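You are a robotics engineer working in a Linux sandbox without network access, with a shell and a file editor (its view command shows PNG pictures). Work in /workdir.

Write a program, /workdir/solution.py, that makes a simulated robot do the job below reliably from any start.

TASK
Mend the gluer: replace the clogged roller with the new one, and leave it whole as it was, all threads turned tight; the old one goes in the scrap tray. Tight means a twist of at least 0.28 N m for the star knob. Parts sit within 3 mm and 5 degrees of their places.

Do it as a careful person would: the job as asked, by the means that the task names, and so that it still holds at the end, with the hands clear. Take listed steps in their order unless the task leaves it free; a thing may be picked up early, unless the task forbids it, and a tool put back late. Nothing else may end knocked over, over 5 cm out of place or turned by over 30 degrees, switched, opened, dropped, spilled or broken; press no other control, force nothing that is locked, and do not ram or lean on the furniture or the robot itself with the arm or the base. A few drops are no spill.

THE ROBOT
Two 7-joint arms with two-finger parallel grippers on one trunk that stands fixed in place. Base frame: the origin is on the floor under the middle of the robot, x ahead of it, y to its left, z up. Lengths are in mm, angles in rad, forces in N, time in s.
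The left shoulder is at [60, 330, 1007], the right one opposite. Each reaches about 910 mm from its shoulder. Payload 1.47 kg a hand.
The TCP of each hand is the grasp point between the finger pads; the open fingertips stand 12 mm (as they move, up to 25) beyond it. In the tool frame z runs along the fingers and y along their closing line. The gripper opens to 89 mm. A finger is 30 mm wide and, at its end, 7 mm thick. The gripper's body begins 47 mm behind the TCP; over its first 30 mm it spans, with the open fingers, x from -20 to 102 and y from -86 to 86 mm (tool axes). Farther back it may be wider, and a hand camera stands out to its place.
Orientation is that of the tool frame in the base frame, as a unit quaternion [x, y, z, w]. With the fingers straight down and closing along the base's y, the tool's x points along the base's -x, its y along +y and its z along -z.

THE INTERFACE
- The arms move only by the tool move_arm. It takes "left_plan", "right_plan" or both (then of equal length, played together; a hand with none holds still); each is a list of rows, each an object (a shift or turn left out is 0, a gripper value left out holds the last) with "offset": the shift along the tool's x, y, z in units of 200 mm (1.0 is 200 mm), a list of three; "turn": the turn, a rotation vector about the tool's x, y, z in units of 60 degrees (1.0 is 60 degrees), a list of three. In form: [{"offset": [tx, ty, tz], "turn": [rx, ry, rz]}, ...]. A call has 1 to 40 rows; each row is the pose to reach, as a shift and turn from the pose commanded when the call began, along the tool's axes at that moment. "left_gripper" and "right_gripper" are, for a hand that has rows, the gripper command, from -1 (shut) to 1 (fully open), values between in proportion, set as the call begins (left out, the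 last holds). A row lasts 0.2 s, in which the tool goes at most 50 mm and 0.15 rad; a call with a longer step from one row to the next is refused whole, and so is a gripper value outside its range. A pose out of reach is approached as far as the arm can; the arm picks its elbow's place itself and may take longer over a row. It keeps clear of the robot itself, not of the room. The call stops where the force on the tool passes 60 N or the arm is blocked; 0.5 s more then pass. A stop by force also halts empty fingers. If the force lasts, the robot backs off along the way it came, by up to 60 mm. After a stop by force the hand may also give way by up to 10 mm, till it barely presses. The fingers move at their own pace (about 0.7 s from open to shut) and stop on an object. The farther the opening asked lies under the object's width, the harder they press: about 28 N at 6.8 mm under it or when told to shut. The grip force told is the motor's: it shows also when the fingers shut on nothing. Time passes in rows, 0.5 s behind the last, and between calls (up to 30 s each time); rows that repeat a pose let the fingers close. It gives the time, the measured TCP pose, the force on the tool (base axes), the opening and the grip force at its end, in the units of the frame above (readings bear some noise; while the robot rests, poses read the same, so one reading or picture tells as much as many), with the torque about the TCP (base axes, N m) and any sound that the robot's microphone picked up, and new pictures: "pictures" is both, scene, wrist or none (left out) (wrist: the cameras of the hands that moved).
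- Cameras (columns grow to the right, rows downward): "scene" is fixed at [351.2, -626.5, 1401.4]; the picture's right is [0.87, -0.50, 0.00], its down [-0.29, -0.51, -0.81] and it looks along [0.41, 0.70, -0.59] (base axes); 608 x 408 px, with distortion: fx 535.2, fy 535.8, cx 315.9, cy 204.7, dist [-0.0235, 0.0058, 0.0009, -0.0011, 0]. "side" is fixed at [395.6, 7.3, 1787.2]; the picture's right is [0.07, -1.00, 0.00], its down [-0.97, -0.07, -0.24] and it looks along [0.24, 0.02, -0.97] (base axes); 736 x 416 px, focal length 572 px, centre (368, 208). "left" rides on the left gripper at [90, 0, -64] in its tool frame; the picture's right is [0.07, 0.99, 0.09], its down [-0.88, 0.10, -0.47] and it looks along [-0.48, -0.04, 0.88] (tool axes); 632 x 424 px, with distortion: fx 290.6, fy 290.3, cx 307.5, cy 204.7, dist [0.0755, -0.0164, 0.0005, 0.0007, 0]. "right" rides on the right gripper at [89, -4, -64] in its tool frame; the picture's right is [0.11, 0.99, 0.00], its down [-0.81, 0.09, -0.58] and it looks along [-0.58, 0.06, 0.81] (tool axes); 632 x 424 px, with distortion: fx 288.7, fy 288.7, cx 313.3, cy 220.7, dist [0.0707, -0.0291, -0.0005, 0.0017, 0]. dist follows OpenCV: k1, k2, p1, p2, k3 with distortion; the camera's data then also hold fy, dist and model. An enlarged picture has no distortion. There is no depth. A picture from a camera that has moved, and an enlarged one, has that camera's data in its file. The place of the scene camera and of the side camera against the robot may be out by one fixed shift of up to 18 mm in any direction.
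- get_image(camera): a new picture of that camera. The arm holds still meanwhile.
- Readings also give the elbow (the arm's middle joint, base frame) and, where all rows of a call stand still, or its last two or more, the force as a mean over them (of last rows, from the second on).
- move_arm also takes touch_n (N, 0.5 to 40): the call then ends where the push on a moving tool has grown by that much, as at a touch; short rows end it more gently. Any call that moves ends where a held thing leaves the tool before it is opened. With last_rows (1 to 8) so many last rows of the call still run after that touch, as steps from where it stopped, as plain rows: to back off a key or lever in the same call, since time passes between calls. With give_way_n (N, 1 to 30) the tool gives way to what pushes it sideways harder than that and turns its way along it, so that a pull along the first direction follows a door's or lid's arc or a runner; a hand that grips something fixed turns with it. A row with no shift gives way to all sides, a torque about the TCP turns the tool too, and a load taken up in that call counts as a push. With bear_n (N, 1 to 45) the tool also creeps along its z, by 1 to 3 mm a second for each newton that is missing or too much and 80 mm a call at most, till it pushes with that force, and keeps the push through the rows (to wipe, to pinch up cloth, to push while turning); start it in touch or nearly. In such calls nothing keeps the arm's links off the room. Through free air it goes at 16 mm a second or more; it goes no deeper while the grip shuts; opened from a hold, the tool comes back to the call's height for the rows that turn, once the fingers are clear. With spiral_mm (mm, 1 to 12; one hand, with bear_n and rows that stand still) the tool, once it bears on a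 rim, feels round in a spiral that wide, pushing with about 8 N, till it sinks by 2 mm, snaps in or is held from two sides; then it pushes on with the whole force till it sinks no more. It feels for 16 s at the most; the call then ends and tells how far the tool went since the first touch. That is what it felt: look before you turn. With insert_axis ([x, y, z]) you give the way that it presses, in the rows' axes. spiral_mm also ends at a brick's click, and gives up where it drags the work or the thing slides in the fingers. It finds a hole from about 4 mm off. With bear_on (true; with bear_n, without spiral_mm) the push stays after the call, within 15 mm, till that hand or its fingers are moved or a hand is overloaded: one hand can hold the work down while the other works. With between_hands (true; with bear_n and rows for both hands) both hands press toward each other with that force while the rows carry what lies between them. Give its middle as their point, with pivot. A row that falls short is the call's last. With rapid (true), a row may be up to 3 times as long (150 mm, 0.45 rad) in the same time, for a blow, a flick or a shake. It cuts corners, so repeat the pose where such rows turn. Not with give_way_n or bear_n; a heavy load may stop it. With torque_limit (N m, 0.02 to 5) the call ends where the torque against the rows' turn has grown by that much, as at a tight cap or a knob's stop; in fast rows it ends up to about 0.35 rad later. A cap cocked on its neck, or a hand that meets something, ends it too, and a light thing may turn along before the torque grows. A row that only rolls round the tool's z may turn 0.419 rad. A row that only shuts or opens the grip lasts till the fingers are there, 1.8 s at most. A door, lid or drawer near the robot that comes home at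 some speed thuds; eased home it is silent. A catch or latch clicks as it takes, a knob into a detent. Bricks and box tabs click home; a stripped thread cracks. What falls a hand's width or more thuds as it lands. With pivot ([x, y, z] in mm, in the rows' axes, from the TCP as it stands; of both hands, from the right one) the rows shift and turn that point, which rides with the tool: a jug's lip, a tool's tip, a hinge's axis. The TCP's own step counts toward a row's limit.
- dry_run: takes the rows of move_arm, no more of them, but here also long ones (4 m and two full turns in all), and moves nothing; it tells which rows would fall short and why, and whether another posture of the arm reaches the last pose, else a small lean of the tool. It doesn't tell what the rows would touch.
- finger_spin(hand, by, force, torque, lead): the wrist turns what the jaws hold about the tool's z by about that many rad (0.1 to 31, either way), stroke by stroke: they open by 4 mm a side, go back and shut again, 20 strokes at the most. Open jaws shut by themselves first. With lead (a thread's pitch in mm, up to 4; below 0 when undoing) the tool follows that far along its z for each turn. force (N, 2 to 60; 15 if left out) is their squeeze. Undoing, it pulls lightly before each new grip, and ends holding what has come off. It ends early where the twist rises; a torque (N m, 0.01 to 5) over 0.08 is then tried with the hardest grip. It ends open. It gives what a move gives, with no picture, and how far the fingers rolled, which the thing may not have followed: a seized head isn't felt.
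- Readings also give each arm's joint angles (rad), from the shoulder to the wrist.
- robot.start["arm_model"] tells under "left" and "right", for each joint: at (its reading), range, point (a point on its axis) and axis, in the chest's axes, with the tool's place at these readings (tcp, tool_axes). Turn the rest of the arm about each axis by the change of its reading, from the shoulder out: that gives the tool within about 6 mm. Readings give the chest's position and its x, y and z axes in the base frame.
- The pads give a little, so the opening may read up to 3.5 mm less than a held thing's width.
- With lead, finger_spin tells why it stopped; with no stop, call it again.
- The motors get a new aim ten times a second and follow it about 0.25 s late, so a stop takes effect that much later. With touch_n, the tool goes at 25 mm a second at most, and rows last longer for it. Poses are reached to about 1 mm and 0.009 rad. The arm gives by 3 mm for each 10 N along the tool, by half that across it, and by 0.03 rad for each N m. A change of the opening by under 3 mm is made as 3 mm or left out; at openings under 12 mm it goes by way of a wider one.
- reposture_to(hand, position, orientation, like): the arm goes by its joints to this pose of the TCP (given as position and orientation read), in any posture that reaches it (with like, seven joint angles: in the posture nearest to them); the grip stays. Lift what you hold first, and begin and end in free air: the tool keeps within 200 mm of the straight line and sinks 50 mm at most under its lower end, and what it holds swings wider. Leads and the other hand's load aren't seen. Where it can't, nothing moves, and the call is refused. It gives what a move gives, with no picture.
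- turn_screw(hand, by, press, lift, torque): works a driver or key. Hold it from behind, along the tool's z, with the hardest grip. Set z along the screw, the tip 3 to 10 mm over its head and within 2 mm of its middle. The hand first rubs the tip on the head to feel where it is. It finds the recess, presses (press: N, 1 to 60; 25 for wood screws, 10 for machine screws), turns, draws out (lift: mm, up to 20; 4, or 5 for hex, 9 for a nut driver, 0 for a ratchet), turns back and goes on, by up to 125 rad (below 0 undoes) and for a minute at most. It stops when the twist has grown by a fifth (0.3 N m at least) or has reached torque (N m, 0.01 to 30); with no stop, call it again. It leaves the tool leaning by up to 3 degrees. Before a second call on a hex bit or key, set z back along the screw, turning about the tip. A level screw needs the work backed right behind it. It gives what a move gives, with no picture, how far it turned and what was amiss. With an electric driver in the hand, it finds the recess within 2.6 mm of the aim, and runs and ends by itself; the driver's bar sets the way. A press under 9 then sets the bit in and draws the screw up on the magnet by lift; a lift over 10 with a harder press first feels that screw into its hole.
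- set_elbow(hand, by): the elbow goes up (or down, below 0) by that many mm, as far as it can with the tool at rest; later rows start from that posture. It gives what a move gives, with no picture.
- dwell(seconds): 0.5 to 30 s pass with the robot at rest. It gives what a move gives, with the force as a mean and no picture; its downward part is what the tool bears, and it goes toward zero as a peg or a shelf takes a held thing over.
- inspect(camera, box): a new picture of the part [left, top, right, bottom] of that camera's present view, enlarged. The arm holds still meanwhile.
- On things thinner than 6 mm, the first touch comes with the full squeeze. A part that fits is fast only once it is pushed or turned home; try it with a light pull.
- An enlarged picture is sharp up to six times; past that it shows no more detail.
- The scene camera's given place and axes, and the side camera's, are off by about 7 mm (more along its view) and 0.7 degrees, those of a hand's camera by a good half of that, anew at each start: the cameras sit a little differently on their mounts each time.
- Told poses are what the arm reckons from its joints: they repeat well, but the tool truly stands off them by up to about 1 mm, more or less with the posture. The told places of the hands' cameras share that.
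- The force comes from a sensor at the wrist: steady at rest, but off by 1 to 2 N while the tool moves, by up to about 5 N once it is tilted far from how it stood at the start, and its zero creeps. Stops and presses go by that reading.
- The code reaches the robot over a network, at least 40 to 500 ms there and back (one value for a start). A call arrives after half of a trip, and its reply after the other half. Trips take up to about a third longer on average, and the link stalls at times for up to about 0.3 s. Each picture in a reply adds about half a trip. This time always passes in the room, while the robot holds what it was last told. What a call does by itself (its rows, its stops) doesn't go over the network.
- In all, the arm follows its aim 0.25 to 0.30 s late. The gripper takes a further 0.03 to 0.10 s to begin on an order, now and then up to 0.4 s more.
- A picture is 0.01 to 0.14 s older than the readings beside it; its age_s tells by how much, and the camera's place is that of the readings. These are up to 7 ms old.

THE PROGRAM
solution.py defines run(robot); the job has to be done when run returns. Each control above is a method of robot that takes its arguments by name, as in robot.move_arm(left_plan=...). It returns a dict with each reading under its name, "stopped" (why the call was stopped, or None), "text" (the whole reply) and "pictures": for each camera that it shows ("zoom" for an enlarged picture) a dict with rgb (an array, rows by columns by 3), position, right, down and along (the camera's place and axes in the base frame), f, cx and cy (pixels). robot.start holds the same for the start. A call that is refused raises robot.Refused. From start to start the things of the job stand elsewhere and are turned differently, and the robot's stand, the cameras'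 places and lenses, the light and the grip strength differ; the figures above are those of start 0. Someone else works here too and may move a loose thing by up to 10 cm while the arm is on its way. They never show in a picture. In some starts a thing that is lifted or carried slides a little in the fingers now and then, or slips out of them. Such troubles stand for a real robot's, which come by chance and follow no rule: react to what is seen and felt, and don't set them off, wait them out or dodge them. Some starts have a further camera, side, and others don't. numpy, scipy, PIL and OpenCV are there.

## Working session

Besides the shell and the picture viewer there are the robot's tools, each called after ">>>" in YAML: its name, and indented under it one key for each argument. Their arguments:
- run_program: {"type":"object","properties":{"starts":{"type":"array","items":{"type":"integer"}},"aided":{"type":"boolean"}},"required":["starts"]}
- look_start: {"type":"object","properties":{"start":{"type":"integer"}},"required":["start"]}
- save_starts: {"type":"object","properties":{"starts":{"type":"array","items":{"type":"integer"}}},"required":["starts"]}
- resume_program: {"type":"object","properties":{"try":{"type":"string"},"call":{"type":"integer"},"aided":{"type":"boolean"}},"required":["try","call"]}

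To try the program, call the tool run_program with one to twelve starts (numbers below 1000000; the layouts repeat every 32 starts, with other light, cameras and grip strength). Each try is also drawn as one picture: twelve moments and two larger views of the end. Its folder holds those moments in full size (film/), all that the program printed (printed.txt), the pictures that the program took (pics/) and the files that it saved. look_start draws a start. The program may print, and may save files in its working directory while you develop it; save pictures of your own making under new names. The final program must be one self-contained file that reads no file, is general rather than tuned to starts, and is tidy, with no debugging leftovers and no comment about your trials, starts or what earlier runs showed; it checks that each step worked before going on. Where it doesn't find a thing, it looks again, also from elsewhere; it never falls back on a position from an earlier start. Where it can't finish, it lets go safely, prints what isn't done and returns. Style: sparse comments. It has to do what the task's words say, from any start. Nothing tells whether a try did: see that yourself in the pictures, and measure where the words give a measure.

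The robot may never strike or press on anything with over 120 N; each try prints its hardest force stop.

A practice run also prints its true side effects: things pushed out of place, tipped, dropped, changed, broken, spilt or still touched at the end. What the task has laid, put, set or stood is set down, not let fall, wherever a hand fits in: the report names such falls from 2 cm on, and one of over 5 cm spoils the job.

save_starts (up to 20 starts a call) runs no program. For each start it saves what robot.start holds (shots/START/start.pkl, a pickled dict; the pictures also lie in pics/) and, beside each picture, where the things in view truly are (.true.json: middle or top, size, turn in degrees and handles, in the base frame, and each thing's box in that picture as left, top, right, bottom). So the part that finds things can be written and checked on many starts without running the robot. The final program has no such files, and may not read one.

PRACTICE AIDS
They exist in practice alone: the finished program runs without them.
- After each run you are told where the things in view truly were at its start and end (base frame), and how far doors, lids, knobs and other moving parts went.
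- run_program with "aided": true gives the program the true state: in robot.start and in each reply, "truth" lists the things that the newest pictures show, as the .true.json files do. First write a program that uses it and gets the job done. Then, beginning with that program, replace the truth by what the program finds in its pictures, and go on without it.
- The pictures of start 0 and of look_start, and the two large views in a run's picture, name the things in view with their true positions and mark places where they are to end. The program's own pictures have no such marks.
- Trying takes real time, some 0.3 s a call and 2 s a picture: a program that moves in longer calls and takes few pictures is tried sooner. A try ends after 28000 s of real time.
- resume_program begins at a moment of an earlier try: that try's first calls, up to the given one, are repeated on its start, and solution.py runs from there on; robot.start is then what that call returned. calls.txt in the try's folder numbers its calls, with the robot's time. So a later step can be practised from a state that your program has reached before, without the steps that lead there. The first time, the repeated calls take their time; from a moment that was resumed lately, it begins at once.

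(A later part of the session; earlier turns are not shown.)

```bash
cd /workdir && wc -l src/*.py && cat src/e_find.py
```

```text
  100 src/a_geom.py
  109 src/b_shape.py
  100 src/c_models.py
  162 src/d_view.py
  206 src/e_find.py
  188 src/f_arm.py
  722 src/g_job.py
 1587 total
# ---------------------------------------------------------------- finding things

def plan_view(views, part, centre, radius, cell):
    """Lays the views out on a level square: its points, the part's tone there and the run of the edges."""
    steps = np.arange(-radius, radius + 0.1, cell)
    points = centre + np.stack([*np.meshgrid(steps, steps), np.zeros((len(steps),) * 2)], -1)
    layers, count = 0.0, 0.3
    for view in views:
        seen = view.sees(points.reshape(-1, 3)).reshape(points.shape[:2])
        dy, dx = np.gradient(np.log(cv2.GaussianBlur(view.sample(view.project(points)), (0, 0), 1) + 20), axis=(0, 1))
        run = ((dx + 1j * dy) ** 2).sum(2)
        run /= abs(run) + 0.003
        layers, count = layers + seen * np.array([view.tone(part, points), run.real, run.imag]), count + seen
    return points, (layers / count).astype(np.float32)


def stencils(plan, yaw, cell):
    """What the layers of a plan view look like where a part lies."""
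    size = np.linalg.norm(plan, axis=1).max()
    half = int(1.3 * size / cell) + 2
    inside = np.zeros((2 * half + 1,) * 2, np.uint8)
    corners = plan @ turn(yaw * EZ)[:2, :2].T / cell + half
    cv2.fillPoly(inside, [np.round(corners * 16).astype(np.int32)], 1, shift=4)
    gap = cv2.distanceTransform(1 - inside, cv2.DIST_L2, 3) * cell
    ring = (gap > 2) & (gap < 0.3 * size + 2)
    dy, dx = np.gradient(cv2.GaussianBlur(inside.astype(float), (0, 0), 1))
    run = (dx + 1j * dy) ** 2
    run /= abs(run).sum()
    return np.float32([inside / inside.sum() - ring / ring.sum(), run.real, run.imag])


def candidates(views, part, centre, radius, heights, count, cell=3):
    """The likeliest level poses of a part near `centre`, at these heights over it."""
    size, yaws = np.linalg.norm(part.plan, axis=1).max(), range(0, 1 if part is KNOB else part.period, 10)
    patterns, found = [stencils(part.plan, yaw, cell) for yaw in yaws], []
    for height in heights:
        points, layers = plan_view(views, part, centre + height * EZ, radius + 1.3 * size, cell)
        near = np.linalg.norm((points - centre)[..., :2], axis=2) <= radius
        for yaw, pattern in zip(yaws, patterns):
            score = sum(cv2.filter2D(layer, -1, stencil) for layer, stencil in zip(layers, pattern)) * near
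            peaks = (score > 0.25) & (score == cv2.dilate(score, np.ones((7, 7))))
            found += [(s, yaw, point) for s, point in zip(score[peaks], points[peaks])]
    best = []
    for _, yaw, point in sorted(found, key=lambda c: -c[0])[:500]:
        if all(norm((point - p) * (1, 1, 0.5)) > 0.3 * size + 8 or abs(wrap(yaw - y, part.period)) > 25 for p, y in best):
            best.append((point, yaw))
    return [flat(point, yaw) for point, yaw in best[:count]]


SURE, GOOD = 0.58, 0.78
LEVEL, LOOSE = vec(8, 8, 6, 1, 1, 8), vec(8, 8, 8, 12, 12, 10)


def refine(views, part, guess, others=(), spread=LEVEL):
    """The best-fitting pose near a guess, and its merit.

    That is the share of the outline that was found, less if the colour is off or the part sticks in something.
    """
    reaches = (7, 6, 5, 4, 3, 2.5) if part is KNOB else (12, 8, 5, 4, 3, 2.5)
    x, share = fit(views, lambda x: [(part.shape, guess @ nudge(x))], spread, reaches, others)
    T = guess @ nudge(x)
    body = apply(T, part.body[::len(part.body) // 60])
    tones = np.concatenate([view.tone(part, body)[view.sees(body, others)] for view in views])
    buried = sum((shape.exit(U, body, 0 * EZ, -3) > 0).mean() for shape, U in others)
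    return T, share * min(1, 0.3 + 2 * tones.sum() / max(len(tones), 0.5 * len(body) * len(views))) - buried


def attitudes(part):
    """The ways in which a part may lie where its plan view fits."""
    if part is KNOB:
        return ([tilt(EX, over) @ flat(-7 * EZ, yaw) for over in (0, 180) for yaw in (0, 30)]
                + [tilt(ray(yaw), over) @ pose(-4 * EZ) for over in (45, 90, 135) for yaw in range(0, 360, 45)])
    if part in ROLLERS:
        return [tilt(EZ, yaw) @ tilt(EX, slope) for yaw in (0, 180) for slope in (0, -30, 30)]
    if part is YOKE:
        return [np.eye(4)] + [tilt(axis, slope) for axis in (EX, EY) for slope in (-35, 35)]
    return [np.eye(4), tilt(EZ, 180)]


def tumbled(views, part, guess):
    """Poses near a guess, turned any way, that keep the part's edges within its colour in all views."""
    chance, points = np.random.default_rng(0), part.shape.edges[::3, :3]
    places = guess[:3, 3] + chance.normal(size=(300, 3)) * 6
    turns, scores = Rotation.random(300, chance).as_matrix(), np.zeros(300)
    for size in np.geomspace(1, 0.15, 50):
        p = places + chance.normal(size=(300, 3)) * 4 * size
        R = turn(chance.normal(size=(300, 3)) * 20 * size) @ turns
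        score = sum(view.tone(part, p[:, None] + points @ R.transpose(0, 2, 1)).mean(1) for view in views)
        better = score > scores
        places[better], turns[better], scores[better] = p[better], R[better], score[better]
    return [pose(places[k], turns[k]) for k in np.argsort(-scores)[:60:3]]


def best_fit(views, part, starts, others, spread, turns=(), enough=GOOD):
    """Fits a part from each start, then from shaken and turned copies of the best fits."""
    results, chance = [(None, 0.0)], np.random.default_rng(0)
    for shakes in range(7):
        results = sorted(results + [refine(views, part, T, others, spread) for T in starts], key=lambda r: -r[1])
        if results[0][1] < 0.2 or results[0][1] > enough and (shakes or not turns):
            break
        starts = [T @ nudge(chance.normal(size=6) * spread) for T, merit in results[:4] * 3 if merit > 0]
        starts += [results[0][0] @ A for A in turns]
    return results[0]


def find(views, part, guesses, others):
    """The best pose of a part that may lie in any way near one of the guesses, and its merit."""
    turns = attitudes(part)
    starts = [T @ A for T in guesses for A in turns]
    if part is KNOB:
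        starts = [U for T in guesses for U in tumbled(views, part, T)]
    return best_fit(views, part, starts, others, LEVEL if part in STANDS else LOOSE, turns)


def gluer_parts(G):
    return [(YOKE.shape, G), (FRAME, G)]


def gluer_clutter(G):
    return [(OLD.shape, G @ ROLLER_SEAT), (Shape().rod(23, -14, 18), G @ KNOB_SEAT)]


def find_gluer(view, centre):
    """The pose of the assembled gluer in one view, tried over a range of heights, and how well it fits."""
    best = None, 0.0
    for G in candidates([view], YOKE, centre, 330, range(-90, 91, 30), 6, 4):
        for reaches in ((14, 10, 7), (6, 4, 3, 2.5)):
            x, share = fit([view], lambda x: gluer_parts(G @ flat(x[:3], x[3])), (25, 25, 25, 10), reaches,
                           gluer_clutter(G))
            G = G @ flat(x[:3], x[3])
        if share > best[1]:
            best = G, share
    return best


def bench_chroma(views, G):
    rim = Shape().outline(rectangle(-94, 85, -176, 111), 0, BENCH, ANY, faces=(1,), uprights=False).edges[:, :3]
    rim, parts = apply(G, rim), gluer_parts(G) + gluer_clutter(G)
    return np.median(np.concatenate([chroma(v.sample(v.project(rim)) + 4)[v.sees(rim, parts)] for v in views]), axis=0)


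class Bench:
    """A map of where the bench was bare when last seen."""
    CELL, CORNER = 5, vec(-250, -850)

    def __init__(self, G):
        x, y = np.meshgrid(np.arange(self.CORNER[0], 400, self.CELL), np.arange(self.CORNER[1], 850, self.CELL))
        self.gluer, self.points = G, apply(G, np.stack([x, y, np.full(x.shape, BENCH)], -1))
        self.by_gluer = (abs(x) < 100) & (abs(y) < 400)
        self.places = self.points[(x > -95) & (x < 130) & (x % 15 == 0) & (y % 15 == 0)]
        self.bare, self.votes, self.room = np.zeros(x.shape, bool), np.zeros(x.shape, int), np.zeros(x.shape)

    def in_sight(self, view):
        eye = view.camera[:3, 3] - self.points
        seen = eye[..., 2] > 0.45 * np.linalg.norm(eye, axis=2)
        seen[seen] = view.sees(self.points[seen], margin=6)
        return seen

    def survey(self, view, colour):
        """Counts as bare what has the bench's colour and no edges."""
        rgb, seen = cv2.GaussianBlur(view.rgb, (0, 0), 1.5) + 4, self.in_sight(view)
        tint = cv2.GaussianBlur(chroma(rgb), (0, 0), 1.5)
        change = cv2.morphologyEx(np.dstack([np.log(rgb[..., 1]), tint]), cv2.MORPH_GRADIENT, np.ones((5, 5)))
        plain = (change < (0.16, 0.035, 0.05)).all(2) & (rgb[..., 1] > 45)
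        plain &= np.linalg.norm(tint - colour, axis=2) < np.where(rgb.max(2) > 245, 0.25, 0.11)
        bare = view.sample(view.project(self.points), plain.astype(np.float32)) > 0.5
        self.votes[seen] = np.clip(self.votes + 2 * bare - 1, -1, 2)[seen]
        self.bare[seen] = (bare & (self.votes > 0))[seen]
        self.measure()

    def notice(self, view, colour):
        """Marks things of quite another colour; unlike edges, these can't be the hand's shadow."""
        rgb = view.sample(view.project(self.points), cv2.GaussianBlur(view.rgb, (0, 0), 2)) + 4
        odd = (np.linalg.norm(chroma(rgb) - colour, axis=2) > 0.3) | (rgb[..., 1] < 30)
        self.bare[odd & self.in_sight(view)] = False
        self.measure()

    def measure(self):
        """Finds for each cell the distance to the nearest thing, edge or place not yet seen."""
        taken = np.pad(~self.bare, 1, constant_values=True).astype(np.uint8)
        _, labels, stats, _ = cv2.connectedComponentsWithStats(taken)
        taken[stats[labels, cv2.CC_STAT_AREA] <= 4] = 0
        room = cv2.distanceTransform(1 - taken, cv2.DIST_L2, 5)[1:-1, 1:-1] * self.CELL
        _, labels = cv2.connectedComponents((room > 9).astype(np.uint8))
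        self.room = room * (np.isin(labels, labels[self.by_gluer]) & (labels > 0))

    def cells(self, points):
        index = np.round((apply(inv(self.gluer), points)[..., :2] - self.CORNER) / self.CELL).astype(int)
        return np.clip(index[..., 1], 0, len(self.bare) - 1), np.clip(index[..., 0], 0, len(self.bare[0]) - 1)

    def clearance(self, points):
        return self.room[self.cells(points)].min(-1)

    def occupy(self, points):
        taken = np.zeros(self.bare.shape, np.uint8)
        cv2.fillConvexPoly(taken, cv2.convexHull(np.c_[self.cells(points)[::-1]].astype(np.int32)), 1)
        self.bare = self.bare & (taken == 0)
        self.measure()

    def crowds(self, tool):
        """Whether the gripper's body comes close over an unknown thing; those at the back may be tall."""
        x, y, z = apply(inv(self.gluer) @ tool, BODY).T
        foot = x - 0.35 * (z - BENCH)
        low, back = (x > -120) & (z < BENCH + 45), foot > 95
        points = np.c_[np.where(back, foot, x), y, z][low | back]
        return not self.bare[self.cells(apply(self.gluer, points))].all()
```

```bash
cd /workdir && sed -n 1,420p src/g_job.py
```

```text
# ---------------------------------------------------------------- grasps

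REGRASP = 300


def by_size(limit, step):
    return sorted(range(-limit, limit + 1, step), key=abs)


def grip(part, yaw, lean):
    """The tool's pose in the part's frame, leaning about the closing line so that the pads stay flat."""
    dip = 15 * abs(math.sin(math.radians(lean)))
    if part is KNOB and abs(lean) > 105:
        point, tip = -5 * EZ, vec(-10 * np.sign(lean), 0, -fingertip(HUB))
    elif part is KNOB:
        beyond = min(14, (17 - dip) / max(math.cos(math.radians(lean)), 0.1))
        point, tip = 7 * EZ, (beyond - fingertip(part.width)) * EZ
    elif part is YOKE:
        point, tip = STUD + (dip - 5.5) * EZ, -fingertip(part.width) * EZ
    else:
        point, tip = 0 * EZ, (11 - fingertip(part.width)) * EZ
    return flat(point, yaw) @ tilt(EY, lean) @ DOWN @ pose(tip)


def is_toppled(part):
    return part is KNOB and between(part.pose[:3, 2], EZ) > 20


def tilt_left(lean):
    """How far from upright a knob is set down that is held at this lean: on its hub, its rim or its top."""
    left = np.clip(lean, -30, 60) - lean
    return left if abs(left) < 33 else math.copysign(max(abs(left), 85), left) if abs(left) < 95 else 180


def stance(arm, part, T, grasp, most=12):
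    """The tool's pose for a part at T. A roller is rolled about its axis as far as the reach needs it."""
    tools = [T @ tilt(EY, roll) @ grasp for roll in (by_size(most, 2) if part in ROLLERS else (0,))]
    return next((tool for tool in tools if arm.reaches(tool)), min(tools, key=arm.stretch))


def strain(arm, tool):
    """Leaning, a low camera, things close to the hand and a wound-up wrist all count against a pose."""
    camera = tool[:3, 0]
    return (between(tool[:3, 2], -EZ) + 30 * max(0, -camera[2]) + 3 * (camera @ arm.gluer[:3, 0])
            + 60 * arm.bench.crowds(tool) + max(0, abs(arm.roll(tool) - 180) - 130) / 5)


def clash(arm, part, tools):
    """For each tool pose, a cost for how near and how deep the opened hand comes into other things."""
    points = np.array([apply(tool, hand(part.width + 16)) for tool in tools])
    return sum(weight * np.minimum(shape.exit(T, points, 200 * EZ, margin) * 200, 12).sum(1)
               for shape, T in neighbours(part, arm.gluer) for margin, weight in ((2.5, 0.2), (-0.5, 5)))


def is_open(arm, part, tool):
    return not arm.bench.crowds(tool) and clash(arm, part, [tool])[0] < 20


def grasps(arm, part, T, goals):
    """Yields the tool poses within reach that take a part at T, each with its cost."""
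    if part is KNOB and between(T[:3, 2], EZ) > 20:
        for lean in range(-175, 180, 5):
            grasp, left = grip(part, 0, lean), abs(tilt_left(lean))
            cost = np.interp(left, (0, 10, 30, 85, 180), (0, 3, 130, REGRASP, 2 * REGRASP))
            for tool in (T @ tilt(EZ, spin) @ grasp for spin in range(0, 360, 15)):
                if abs(tool[2, 1]) < 0.5 and arm.reaches(tool):
                    yield cost + 90 * abs(tool[2, 1]) + strain(arm, tool), tool
        return
    spins = {KNOB: [tilt(EZ, spin) for spin in range(0, 360, 60)], YOKE: [np.eye(4)]}
    spins = spins.get(part, [tilt(EY, roll) for roll in by_size(32, 4)])
    for lean in by_size(30, 2):
        for yaw in (0,) if part is KNOB else (90, -90):
            grasp = grip(part, yaw, lean)
            onward = [stance(arm, part, goal, grasp) for goal in goals]
            cost = sum(strain(arm, tool) for tool in onward) if all(map(arm.reaches, onward)) else REGRASP
            for tool in (T @ spin @ grasp for spin in spins):
                if arm.reaches(tool):
                    yield cost + strain(arm, tool), tool
            for tool in (T @ flat((2, side, 0), 90) @ pose(-STUD) @ grasp for side in (-55, 55) if part is YOKE):
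                if arm.reaches(tool):
                    yield REGRASP + 50 + strain(arm, tool), tool


def best_grasp(arm, part, goals=(), failed=()):
    """The easiest tool pose that takes a part, and how far it stands aside along its closing line; or None."""
    T, options = part.pose, [(math.inf, None)]
    along, across = {KNOB: (0, 5), YOKE: (20, 5)}.get(part, (40, 10))
    shifts = [(a, b) for a in by_size(along, 10) for b in by_size(across, 5)]
    for cost, tool in sorted(grasps(arm, part, T, goals), key=lambda option: option[0])[:400]:
        if cost > min(option[0] for option in options):
            break
        tools = [shifted(tool, a * unit(np.cross(T[:3, 2], tool[:3, 1])) + b * tool[:3, 1]) for a, b in shifts]
        for (a, b), U, extra in zip(shifts, tools, clash(arm, part, tools)):
            for d in (inv(before) @ U for before in failed):
                extra += 6 * max(0, 10 - norm(d[:3, 3] * (0.4, 1.5, 0.4)) - norm(rotvec(d[:3, :3])) / 5)
            options.append((cost + extra + abs(a) * (0.3 + (a / 40) ** 2) + 1.5 * abs(b), (U, b)))
    return min(options, key=lambda option: option[0])[1]


def footprint(part, grasp):
    """Points of a part and round the opened fingers, in the part's frame."""
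    tips = [(x, side * (part.width / 2 + 22), 0) for x in (-15, 0, 15) for side in (-1, 1)]
    return np.r_[part.shape.edges[::5, :3], apply(grasp, tips)]


def free_place(arm, bench, part, grasp, near, wish=lambda T: True):
    """The best pose on bare bench at which this grasp can set a part down, or None."""
    lie = pose(part.rest * EZ)
    if part is KNOB:
        left = tilt_left(math.degrees(math.atan2(grasp[2, 0], -grasp[2, 2])))
        lie = shifted(tilt(grasp[:3, 1], left), np.interp(abs(left), (0, 30, 60, 90, 180), (14, 18, 17, 21, 14)) * EZ)
    points = bench.places[np.linalg.norm((bench.places - arm.shoulder)[:, :2], axis=1) < 820]
    points[:, 2] = arm.gluer[2, 3] + BENCH
    brink = np.maximum(0, -15 - apply(inv(arm.gluer), points)[:, 0])
    way = np.linalg.norm(points - part.pose[:3, 3], axis=1) + 1.5 * np.linalg.norm(points - near, axis=1)
    options = []
    for yaw in range(0, 360, 15):
        spare = bench.clearance(points[:, None] + apply(tilt(EZ, yaw) @ lie, footprint(part, grasp)))
        cost = way / 25 + brink / 3 - 2 * np.minimum(spare, 30)
        for k in sorted(np.flatnonzero(spare > 9), key=cost.__getitem__):
            T = flat(points[k], yaw) @ lie
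            if arm.reaches(T @ grasp) and is_open(arm, part, shifted(T @ grasp, 4 * EZ)):
                options.append((cost[k] + strain(arm, T @ grasp) + arm.winding(T @ grasp) / 20, T))
                break
    return next((T for _, T in sorted(options, key=lambda option: option[0]) if wish(T)), None)


def levelled(part, T):
    """A part's pose with its z axis turned up, as far as that makes no difference."""
    if part in (KNOB, YOKE):
        return T
    along = unit(T[:3, 1] * (1, 1, part in ROLLERS))
    x = unit(np.cross(along, EZ))
    return pose(T[:3, 3], np.c_[x, along, np.cross(x, along)])


def apart(A, B, part):
    """How far two poses of a part lie apart, in mm or degrees, whichever is more."""
    d = inv(A) @ B
    if part in ROLLERS:
        return max(norm(d[:3, 3]), between(d[:3, 1], EY))
    return max(norm(d[:3, 3]), between(d[:3, 2], EZ), abs(wrap(heading(d[:3, 0]), part.period)))


# ---------------------------------------------------------------- the job

TRIALS = [(0, 0), (0, 1), (0, -1), (1, 0), (-1, 0), (0, 0), (0, 2), (0, -2), (1, 1), (-1, -1), (1, -1), (-1, 1)]
TWIST, LEAST_TWIST = 0.43, 0.32


class Job:
    def __init__(self, robot):
        self.left, self.right = self.arms = Arm(robot, "left"), Arm(robot, "right")
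        self.main = self.bench = self.thread_end = self.yoke_seat = self.idle_force = self.idle_torque = None
        for part in PARTS:
            part.pose = None

    # ------------------------------------------------------------ looking

    def find_gluer(self):
        for arm in self.arms:
            arm.unfold()
        for ahead, aside in ((440, -80), (420, -200), (480, 60), (340, -140)):
            for arm in self.arms:
                arm.move(arm.folded(ahead, aside))
                G, share = find_gluer(arm.look(), arm.pose[:3, 3] + (140, -100 * arm.sign, -210))
                arm.move(arm.folded())
                if share > 0.7:
                    return G
        raise Trouble("the gluer is not in sight")

    def calibrate(self, arm):
        """Measures the gluer and the place of this arm's camera together, from several sides."""
        views = []
        for shift in (0, 25):
            for roll, distance, lean, aside in ((30, 130, 25, 0), (100, 110, 0, 0), (170, 140, 15, -90),
                                                (240, 120, 0, 0), (305, 120, 15, 90)):
                arm.travel(arm.vantage(arm.gluer[:3, 3], roll + shift, distance, lean, aside * arm.sign), WIDEST)
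                views.append(arm.look())
            for lens in (False, True, True):
                G = arm.gluer
                x, share = fit(views, lambda x: gluer_parts(G @ flat(x[:3], x[3])), (10, 10, 10, 5),
                               others=gluer_clutter(G), calibrate=lens)
                arm.gluer, arm.fix = G @ flat(x[:3], x[3]), views[0].fix
            if share > 0.7:
                arm.bench_colour = bench_chroma(views, arm.gluer)
                return views
        raise Trouble("the gluer could not be measured")

    def prepare(self):
        G = self.find_gluer()
        self.main = min(self.arms, key=lambda arm: norm(apply(G, STUD) - arm.shoulder))
        for arm in self.arms:
            arm.gluer = G
        for arm in sorted(self.arms, key=lambda arm: arm is self.main):
            views = self.calibrate(self.use(arm))
            G = arm.gluer
            self.bench = self.left.bench = self.right.bench = self.bench or Bench(G)
            YOKE.pose, KNOB.pose, OLD.pose = G, G @ KNOB_SEAT, G @ ROLLER_SEAT
            for view in views:
                self.bench.survey(view, arm.bench_colour)
            part = TRAY if arm is self.left else NEW
            part.pose = G @ pose((20, 290 * arm.sign, BENCH + part.rest))
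            wide = self.search(arm, part)
            for view in wide:
                self.bench.survey(view, arm.bench_colour)
            if part is NEW:
                self.follow(arm, CRADLE, NEW.pose[:3, 3], wide)
        KNOB.pose, merit = max((refine(views, KNOB, G @ KNOB_SEAT @ tilt(EZ, yaw), spread=(1, 1, 3, 0.1, 0.1, 15))
                                for yaw in (0, 20, 40)), key=lambda result: result[1])
        if merit < SURE:
            raise Trouble("the knob is not on its stud")
        self.scan(self.use(self.main))

    def other(self, arm):
        return self.right if arm is self.left else self.left

    def use(self, arm):
        other = self.other(arm)
        if other.sign * (other.pose[1, 3] - other.shoulder[1]) < 220:
            other.retire()
        return arm

    def scan(self, arm):
        """Looks over the bench on this arm's side."""
        for aside, roll in ((260, 110), (520, 130), (520, 50)):
            point = apply(arm.gluer, (0, aside * arm.sign, BENCH))
            arm.travel(arm.vantage(point, roll, 250))
            self.bench.survey(arm.look(), arm.bench_colour)

    def ring(self, arm, part, point, distance):
        """Views of a point from all round."""
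        if norm((point - arm.shoulder)[:2]) > norm((point - self.other(arm).shoulder)[:2]) + 150 and not arm.load:
            arm = self.other(arm)
        views = []
        for roll in (50, 135, 225, 310)[::1 if arm.roll(arm.aim) < 180 else -1]:
            vantage = arm.overhead(arm.vantage(point, roll, distance))
            if between(vantage[:3, 2], -EZ) < 50 and is_open(arm, part, vantage):
                self.use(arm).travel(vantage, WIDEST)
                views.append(arm.look())
        return views

    def spot(self, arm, part, views, enough=GOOD):
        """Updates the pose of a part that lies about as it was last seen; tells whether it does."""
        starts = [part.pose @ tilt(EZ, yaw) for yaw in ((0, 180) if part in ROLLERS else (0,))]
        T, merit = best_fit(views, part, starts, neighbours(part, arm.gluer), LEVEL, enough=enough)
        if merit > SURE:
            part.pose = levelled(part, T)
        return merit > SURE

    def follow(self, arm, stand, point, views):
        """Finds the tray or the cradle near a point; both are light, so a falling part may shift them."""
        centre = np.r_[point[:2], arm.gluer[2, 3] + BENCH + stand.rest]
        guesses = candidates(views, stand, centre, 110, (0,), 3) + [stand.pose] * (stand.pose is not None)
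        T, merit = find(views, stand, guesses, neighbours(stand, arm.gluer))
        if merit > 0.5:
            stand.pose = levelled(stand, T)

    def may_lie(self, T):
        """Whether a part could rest there within reach; this rules out the floor and the leaflet's pictures."""
        x, _, z = apply(inv(self.bench.gluer), T[:3, 3])
        return (x > -145 and BENCH - 5 < z < (45 if x < 150 else BENCH + 50)
                and any(norm((T[:3, 3] - arm.shoulder)[:2]) < 850 for arm in self.arms))

    def identify(self, arm, part, views, centre):
        """The pose of a part that these views show near a point, or None; doubtful finds are looked at closely."""
        others, best = neighbours(part, arm.gluer), (None, SURE + 0.04)
        guesses = list(filter(self.may_lie, candidates(views, part, centre, 290, range(10, 111, 20), 30)))
        for _ in range(4):
            T, merit = find(views, part, guesses[:5], others)
            if merit < 0.35:
                break
            guesses = [U for U in guesses if norm((U - T)[:2, 3]) > 45]
            if merit < GOOD or part is KNOB:
                close = self.ring(arm, part, T[:3, 3], 110)
                close += views * (len(close) < 3)
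                again = candidates(close, part, T[:3, 3], 40, (-24, -12, 0, 12), 2)
                T, merit = find(close, part, [T, *again], others)
            if merit > best[1] and self.may_lie(T):
                best = levelled(part, T), merit
            if best[1] > 0.72:
                break
        return best[0]

    def search(self, arm, part):
        """Looks for a part from high up, first where it was and then along the bench; returns the views of it."""
        x, y, _ = apply(inv(arm.gluer), part.pose[:3, 3])
        for aside in sorted(np.arange(-630 + (y + 630) % 250, 600, 250), key=lambda aside: abs(aside - y)):
            centre = apply(arm.gluer, (np.clip(x, -20, 50), aside, BENCH))
            views = self.ring(arm, part, centre, 220)
            if not views:
                continue
            for stand in STANDS:
                if stand is not part and stand.pose is not None and norm(stand.pose[:3, 3] - centre) < 300:
                    self.follow(arm, stand, stand.pose[:3, 3], views)
            T = self.identify(arm, part, views, centre)
            if T is not None:
                part.pose = T
                return views
        raise Trouble(f"the {part.name} is not in sight")

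    def inspect_hold(self, arm):
        """Measures how the load sits in the fingers, in which it may have slid; if it is half out, puts it down."""
        view, part = arm.look(), arm.load
        near = copy.copy(view)
        near.masks = view.masks[:1]
        down = arm.pose[:3, :3].T @ -EZ * (1, 0, 1)
        x, share = max((fit([near], lambda x: [(part.shape, arm.pose @ nudge(x) @ arm.hold)], (4, 0.6, 8, 1, 5, 1),
                            reaches, start=np.r_[slide * down, 0, 0, 0])
                        for slide, reaches in [(0, (25, 16, 10, 6, 4, 3)), *((s, (7, 5, 3, 3)) for s in range(-5, 16, 3))]),
                       key=lambda result: result[1] - 0.003 * norm(result[0]))
        if share < 0.33:
            arm.lower(shifted(arm.aim, (arm.gluer[2, 3] + BENCH - arm.aim[2, 3]) * EZ), 3, 2.5)
            arm.release(part.width + 16)
            raise Slipped(arm, part)
        if share > 0.5:
            arm.hold = nudge(x) @ arm.hold
        part.pose = arm.pose @ arm.hold
        view.masks = near.masks + [(part.envelope, part.pose)]
        return view

    # ------------------------------------------------------------ taking and setting down

    def close_on(self, arm, part, aside, slack):
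        widths = (HUB, 40, 43) if is_toppled(part) else (part.width, 14) if part is YOKE else (part.width,)
        arm.shut()
        if all(abs(arm.width - width) > slack for width in widths):
            arm.release(part.width + 18)
            return False
        arm.take(part, pose(aside * EY) @ inv(arm.pose) @ part.pose)
        return True

    def pick(self, arm, part, goals):
        """Takes a loose part, if it can in a grasp that suits the goals; tells whether the part was within reach."""
        failed = []
        for _ in range(14):
            choice = best_grasp(arm, part, goals, failed)
            if choice is None:
                return False
            tool, aside = choice
            planned, back = part.pose, unit(EZ - tool[2, 1] * tool[:3, 1])
            self.use(arm).travel(shifted(tool, 55 * back), part.width + 16)
            if not self.spot(arm, part, [arm.look()]):
                self.search(arm, part)
            if apart(planned, part.pose, part) > 5:
                continue
            tool = part.pose @ inv(planned) @ tool
            self.use(arm).travel(shifted(tool, 38 * back), part.width + 16)
            if arm.off(shifted(tool, 38 * back)) < 4 and arm.lower(tool, 4, 2.5) < 4.5:
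                seen, merit = refine([arm.look()], part, part.pose, neighbours(part, arm.gluer))
                slack = min(1.8 + 0.3 * len(failed), 3.5)
                if merit > 0.4 and apart(part.pose, seen, part) < 8 and self.close_on(arm, part, aside, slack):
                    return True
            failed.append(tool)
            arm.move(shifted(arm.aim, 45 * back), step=12)
            if len(failed) % 3 == 2:
                self.search(arm, part)
        raise Trouble(f"the {part.name} could not be taken")

    def serves(self, arm, goal):
        """Whether the present grasp can bring the load into this seat."""
        grasp = self.grasp_of(arm)
        return (arm.stretch(stance(arm, arm.load, goal, grasp)) < 636 and abs(arm.width - arm.load.width) < 4
                and abs(apply(grasp, 13 * EZ)[1]) < 33)

    def fetch(self, arm, part, goals=()):
        """Takes a part upright and in a grasp that suits the goals, if need be by way of the bench or the other hand."""
        def suits(T):
            return any(cost < REGRASP for cost, _ in grasps(arm, part, T, goals))

        for _ in range(7):
            if part is KNOB and norm((inv(arm.gluer @ KNOB_SEAT) @ part.pose)[:3, 3] * (1, 1, 0.2)) < 4:
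                return self.unscrew()
            taker = next((taker for taker in (arm, self.other(arm), arm)
                          if self.pick(taker, part, goals if taker is arm else ())), None)
            if taker is None:
                raise Trouble(f"the {part.name} is out of reach")
            toppled = is_toppled(part)
            if taker is arm and not toppled and all(self.serves(arm, goal) for goal in goals):
                return
            self.park(taker, suits, near=None if taker is arm else arm.shoulder)
            if toppled:
                self.search(taker, part)
        raise Trouble(f"the {part.name} could not be taken the right way round")

    def is_down(self, arm, place, slack):
        """Whether the load has come down to this place; if it seems not, looks whether it has slid."""
        if arm.load.pose[2, 3] - place[2, 3] > slack:
            self.inspect_hold(arm)
        return arm.load.pose[2, 3] - place[2, 3] <= slack

    def set_down(self, arm, tool):
        """Lowers the load till it touches and lets go, unless it touches at the wrong height."""
        place = tool @ arm.hold
        arm.carry(shifted(tool, 40 * EZ))
        arm.lower(shifted(tool, 7 * EZ), 4, 4)
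        if not arm.stopped:
            arm.lower(shifted(tool, -9 * EZ), 3, 1)
        if arm.stopped and self.is_down(arm, place, 5 + between(tool[:3, 2], -EZ) / 8):
            arm.release(arm.load.width + 16)
            arm.rise(55)
            return True
        arm.rise(45)
        return False

    def grasp_of(self, arm):
        """The tool's pose in the frame of its load, as that frame is turned for `grip`."""
        grasp = inv(arm.hold)
        if arm.load in ROLLERS:
            grasp = tilt(EY, math.degrees(math.atan2(-grasp[0, 2], grasp[2, 2])) + 180) @ grasp
        elif arm.load is KNOB:
            grasp = tilt(EZ, 90 - heading(grasp[:3, 1])) @ grasp
        return grasp

    def place_for(self, arm, near, spared, wish=lambda T: True):
        bench, part = copy.copy(self.bench), arm.load
        for area in spared + [apply(p.pose, p.body) for p in PARTS if p is not part and p.pose is not None]:
            bench.occupy(area)
        return free_place(arm, bench, part, self.grasp_of(arm), near, wish)
```

```bash
cd /workdir && sed -n 420,730p src/g_job.py
```

```text
    def park(self, arm, wish=lambda T: True, reserved=(), near=None):
        """Sets the load down on bare bench, if it can at a place that meets the wish and spares the reserved ones."""
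        part, near = arm.load, arm.gluer[:3, 3] if near is None else near
        touched, scanned = [], False
        for _ in range(8):
            demands = [([*reserved, *touched], wish), (touched, wish)] + [(touched,), ([],)] * scanned
            place = next((T for T in (self.place_for(arm, near, *demand) for demand in demands) if T is not None), None)
            if place is None:
                self.scan(arm)
                scanned = True
                continue
            arm.carry(shifted(place @ self.grasp_of(arm), 50 * EZ))
            self.bench.notice(self.inspect_hold(arm), arm.bench_colour)
            area = apply(place, footprint(part, self.grasp_of(arm)))
            if self.bench.clearance(area) > 4:
                if self.set_down(arm, place @ self.grasp_of(arm)):
                    return
                touched.append(area)
        raise Trouble(f"there is no free place for the {part.name}")

    def persist(self, part, action):
        """Runs an action with a part, and after a slip finds the part and runs it again."""
        for _ in range(5):
            try:
                return action()
            except Slipped as slip:
                print(f"The {part.name} slipped out of the fingers.")
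                slip.arm.move(slip.arm.overhead(slip.arm.aim))
                self.search(slip.arm, part)
        raise Trouble(f"the {part.name} keeps slipping")

    def insert(self, arm, seat, clear, touch):
        """Lowers the load into its seat; where it stops short, tries again a little to one side."""
        part = arm.load
        for offset in TRIALS:
            target = seat @ pose(1.3 * vec(*offset, 0))
            arm.carry(shifted(stance(arm, part, target, self.grasp_of(arm)), clear * EZ))
            self.inspect_hold(arm)
            tool = stance(arm, part, target, self.grasp_of(arm))
            arm.settle(shifted(tool, clear * EZ))
            arm.lower(shifted(tool, -4 * EZ), touch)
            if self.is_down(arm, seat, 2.5):
                arm.release(part.width + 14)
                arm.rise(55)
                return
            arm.rise(tool[2, 3] + clear - arm.pose[2, 3])
        raise Trouble(f"the {part.name} does not go into its seat")

    def is_seated(self, arm, part, seat):
        part.pose = seat
        return self.spot(arm, part, [arm.look()]) and apart(part.pose, seat, part) < 3

    # ------------------------------------------------------------ the knob on its thread

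    def stroke_ends(self, centre):
        middle = self.main.azimuth(centre) + 180
        return [flat(centre, middle + end) for end in (-60, 60)]

    def knob_grasp(self):
        """The grasp with the least lean that keeps a whole stroke in reach."""
        for lean in range(0, 31, 2):
            if all(self.main.reaches(end @ grip(KNOB, 0, lean)) for end in self.stroke_ends(KNOB.pose[:3, 3])):
                return grip(KNOB, 0, lean)
        raise Trouble("the knob is out of reach")

    def grip_knob(self, way, grasp):
        """Grips the knob on two flats near the start of a stroke; tells how far it can be turned from there."""
        arm = self.main
        for _ in range(3):
            start = self.stroke_ends(KNOB.pose[:3, 3])[way < 0]
            lost = (way * heading((inv(start) @ KNOB.pose)[:3, 0]) + 10) % 60 - 10
            tool = start @ tilt(EZ, way * lost) @ grasp
            if norm(tool[:3, 3] - arm.pose[:3, 3]) > 15:
                arm.travel(shifted(tool, 40 * EZ), 60)
                arm.lower(tool, 4, 2.5)
            else:
                arm.move(tool)
            self.idle_force, self.idle_torque = arm.force[2], arm.torque[2]
            arm.shut()
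            if abs(arm.width - KNOB.width) < 2:
                return way * (120 - lost)
            arm.release(60)
            arm.rise(55)
            self.spot(arm, KNOB, [arm.look()])
        raise Trouble("the knob could not be gripped")

    def turn_knob(self, by, step, **options):
        """Turns the gripped knob along its thread, and learns from the arm's give where the stud is."""
        arm, centre, yaw = self.main, KNOB.pose[:3, 3].copy(), heading(KNOB.pose[:3, 0])
        before, angles = arm.pose, np.linspace(0, by, min(38, math.ceil(abs(by) / step)) + 1)[1:]
        arm.play([flat(centre + a / 360 * PITCH * EZ, a) @ pose(-centre) @ arm.aim for a in [*angles, by, by]], **options)
        turned = heading((arm.pose @ inv(before))[:3, 0])
        if abs(turned) > 80:
            R = turn(turned * EZ)[:2, :2]
            pivot = np.linalg.solve(np.eye(2) - R, arm.pose[:2, 3] - R @ before[:2, 3])
            centre[:2] += np.clip(0.7 * (pivot - centre[:2]), -1, 1)
        KNOB.pose = flat(centre + turned / 360 * PITCH * EZ, yaw + turned)

    def knob_is_free(self):
        arm = self.main
        height, aim = arm.pose[2, 3], arm.aim
        arm.play([shifted(aim, dz * EZ) for dz in (2.5, 5, 5, 5)])
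        return arm.pose[2, 3] - height > 1.5 and arm.force[2] > self.idle_force - 2.5

    def unscrew(self):
        arm, grasp = self.use(self.main), self.knob_grasp()
        for _ in range(36):
            self.turn_knob(self.grip_knob(1, grasp), 7.5, torque_limit=1.5)
            tool = arm.pose
            if self.knob_is_free():
                arm.take(KNOB, inv(tool) @ KNOB.pose)
                self.thread_end = KNOB.pose[:3, 3]
                self.inspect_hold(arm)
                self.thread_end = self.thread_end + np.clip((tool @ arm.hold)[:3, 3] - self.thread_end, -1.5, 1.5)
                return
            arm.release(60)
        raise Trouble("the knob does not come off")

    def start_thread(self):
        """Sets the knob on the stud and turns it till it holds against a light pull."""
        arm = self.main
        for offset in TRIALS:
            place = self.stroke_ends(self.thread_end + 1.5 * vec(*offset, 0))[1]
            arm.carry(shifted(place @ self.grasp_of(arm), 16 * EZ))
            self.inspect_hold(arm)
            tool = place @ self.grasp_of(arm)
            arm.settle(shifted(tool, 8 * EZ))
            self.idle_force = arm.force[2]
            arm.lower(shifted(tool, -5 * EZ), 3, 0.8)
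            if self.is_down(arm, place, 4):
                self.turn_knob(-120, 5, torque_limit=0.25)
                engaged = KNOB.pose
                if not self.knob_is_free():
                    arm.release(60)
                    KNOB.pose = engaged
                    return
            arm.rise(12)
        raise Trouble("the knob does not take the thread")

    def twist(self):
        arm = self.main
        return arm.torque[2] - self.idle_torque + np.cross(arm.pose[:3, 3] - KNOB.pose[:3, 3], arm.force)[2] / 1000

    def snug(self):
        """Turns on in small steps till the twist is reached or the jaws give; tells the highest lasting twist."""
        most = peak = 0.0
        for step in range(25):
            self.turn_knob(-2.5, 2.5)
            readings = [self.twist()]
            while len(readings) < 5 and (len(readings) < 2 or max(readings) > LEAST_TWIST):
                self.main.still(1)
                readings.append(self.twist())
            most, peak = max(most, sum(readings) / 5), max(peak, *readings)
            if most >= TWIST or self.main.width > KNOB.width + 1.8 or (step >= 6 and peak < 0.15):
                break
        return most

    def tighten(self):
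        arm, grasp = self.main, self.knob_grasp()
        seat = (arm.gluer @ KNOB_SEAT)[2, 3]
        for _ in range(36):
            self.turn_knob(self.grip_knob(-1, grasp), 7.5 if KNOB.pose[2, 3] > seat + 3 else 3, torque_limit=0.2)
            twist = self.snug() if arm.stopped else 0.0
            arm.release(60)
            if twist >= LEAST_TWIST:
                arm.rise(55)
                return twist
        raise Trouble("the knob does not get tight")

    # ------------------------------------------------------------ the steps

    def knob_off(self):
        arm = self.main
        options = list(grasps(arm, YOKE, arm.gluer, ()))
        if not options:
            raise Trouble("the yoke is out of reach")
        grasp = inv(arm.gluer) @ min(options, key=lambda option: option[0])[1]
        place = free_place(arm, self.bench, YOKE, grasp, arm.gluer[:3, 3])
        reserved = [] if place is None else [apply(place, footprint(YOKE, grasp))]

        def action():
            self.fetch(arm, KNOB)
            self.park(arm, reserved=reserved)

        self.persist(KNOB, action)

    def yoke_off(self):
        arm = self.main

        def action():
            self.fetch(arm, YOKE)
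            if self.yoke_seat is None:
                lay = YOKE.pose if apart(YOKE.pose, arm.gluer, YOKE) < 4 else arm.gluer
                self.yoke_seat = flat(lay[:3, 3], heading(lay[:3, 0]))
            self.park(arm)

        self.persist(YOKE, action)

    def tray_place(self, arm):
        """Where in the tray the held roller goes, and the tool's pose for that."""
        floor = np.r_[TRAY.pose[:2, 3], arm.gluer[2, 3] + BENCH + 4 + OLD.rest]
        yaws = [heading(TRAY.pose[:3, 1]) + end + skew for end in (0, 180) for skew in (0, -15, 15)]
        tools = [stance(arm, OLD, flat(floor, yaw), self.grasp_of(arm), 20) for yaw in yaws]
        return min(tools, key=lambda tool: strain(arm, tool) + 100 * (not arm.reaches(tool))
                   + 30 * abs(tool[:3, 1] @ TRAY.pose[:3, 0]) + arm.winding(tool) / 20)

    def lay_in_tray(self, arm):
        for _ in range(6):
            planned = TRAY.pose
            arm.carry(shifted(self.tray_place(arm), 48 * EZ))
            if not self.spot(arm, TRAY, [self.inspect_hold(arm)], enough=SURE):
                self.search(arm, TRAY)
            if apart(planned, TRAY.pose, TRAY) < 10 and self.set_down(arm, self.tray_place(arm)):
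                return
        raise Trouble("the clogged roller could not be laid in the tray")

    def is_in_tray(self, arm):
        if not self.spot(arm, TRAY, self.search(arm, OLD)):
            self.search(arm, TRAY)
        ends = apply(inv(TRAY.pose) @ OLD.pose, [(0, -70, 0), (0, 62, 0)])
        return bool((abs(ends) < (100, 65, 25)).all())

    def scrap_old_roller(self):
        arm = self.left

        def action():
            for _ in range(3):
                self.fetch(arm, OLD)
                self.lay_in_tray(arm)
                if self.is_in_tray(arm):
                    return
            raise Trouble("the clogged roller does not stay in the tray")

        self.persist(OLD, action)

    def put_back(self, arm, part, seat, clear, touch):
        for _ in range(4):
            self.fetch(arm, part, [seat])
            self.insert(arm, seat, clear, touch)
            if self.is_seated(arm, part, seat):
                return
        raise Trouble(f"the {part.name} does not sit right")

    def fit_new_roller(self):
        self.persist(NEW, lambda: self.put_back(self.right, NEW, self.right.gluer @ ROLLER_SEAT, 30, 4))

    def yoke_on(self):
        self.persist(YOKE, lambda: self.put_back(self.main, YOKE, self.yoke_seat, 33, 7))

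    def knob_on(self):
        def action():
            self.fetch(self.main, KNOB, self.stroke_ends(self.thread_end))
            self.start_thread()

        self.persist(KNOB, action)
        print(f"The knob is tight at {self.tighten():.2f} N m.")

    def check(self):
        arm, G = self.main, self.main.gluer
        views = []
        for roll in (120, 240):
            arm.travel(arm.vantage(G[:3, 3], roll, 120), WIDEST)
            views.append(arm.look())
        seats = {YOKE: G, NEW: G @ ROLLER_SEAT, KNOB: flat(apply(G, KNOB_SEAT[:3, 3]), heading(KNOB.pose[:3, 0]))}
        for part, seat in seats.items():
            others = [(FRAME, G)] + [(p.shape, T) for p, T in seats.items() if p is not part]
            T, merit = refine(views, part, seat, others)
            if merit < SURE or norm((T - seat)[:3, 3]) > 3:
                raise Trouble(f"the {part.name} does not sit in its place")

    def give_back(self, arm):
        """Lets go of the load only once it rests on something where it was taken."""
        arm.carry(shifted(arm.origin, 50 * EZ))
        arm.lower(shifted(arm.origin, -25 * EZ), 3, 2.5)
        arm.release(arm.width + 16)

    def withdraw(self):
        """Sets down whatever is still held and takes both hands away."""
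        for arm in sorted(self.arms, key=lambda arm: arm.load is None):
            for action in (lambda: arm.load and self.park(arm), lambda: arm.load and self.give_back(arm),
                           lambda: arm.load or arm.release(max(55, arm.width)),
                           lambda: arm.gluer is None or arm.retire()):
                try:
                    action()
                except (Trouble, arm.robot.Refused) as trouble:
                    print(f"While withdrawing: {trouble}.")


def run(robot):
    job = Job(robot)
    steps = [("find and measure the gluer", job.prepare), ("take the knob off", job.knob_off),
             ("take the yoke off", job.yoke_off), ("scrap the clogged roller", job.scrap_old_roller),
             ("fit the new roller", job.fit_new_roller), ("put the yoke back", job.yoke_on),
             ("turn the knob tight", job.knob_on), ("check the gluer", job.check)]
    try:
        while steps:
            steps[0][1]()
            steps.pop(0)
        print("The gluer is mended.")
    except (Trouble, robot.Refused) as trouble:
        print(f"Stopped: {trouble}. Not done: {', '.join(name for name, _ in steps)}.")
    job.withdraw()
```

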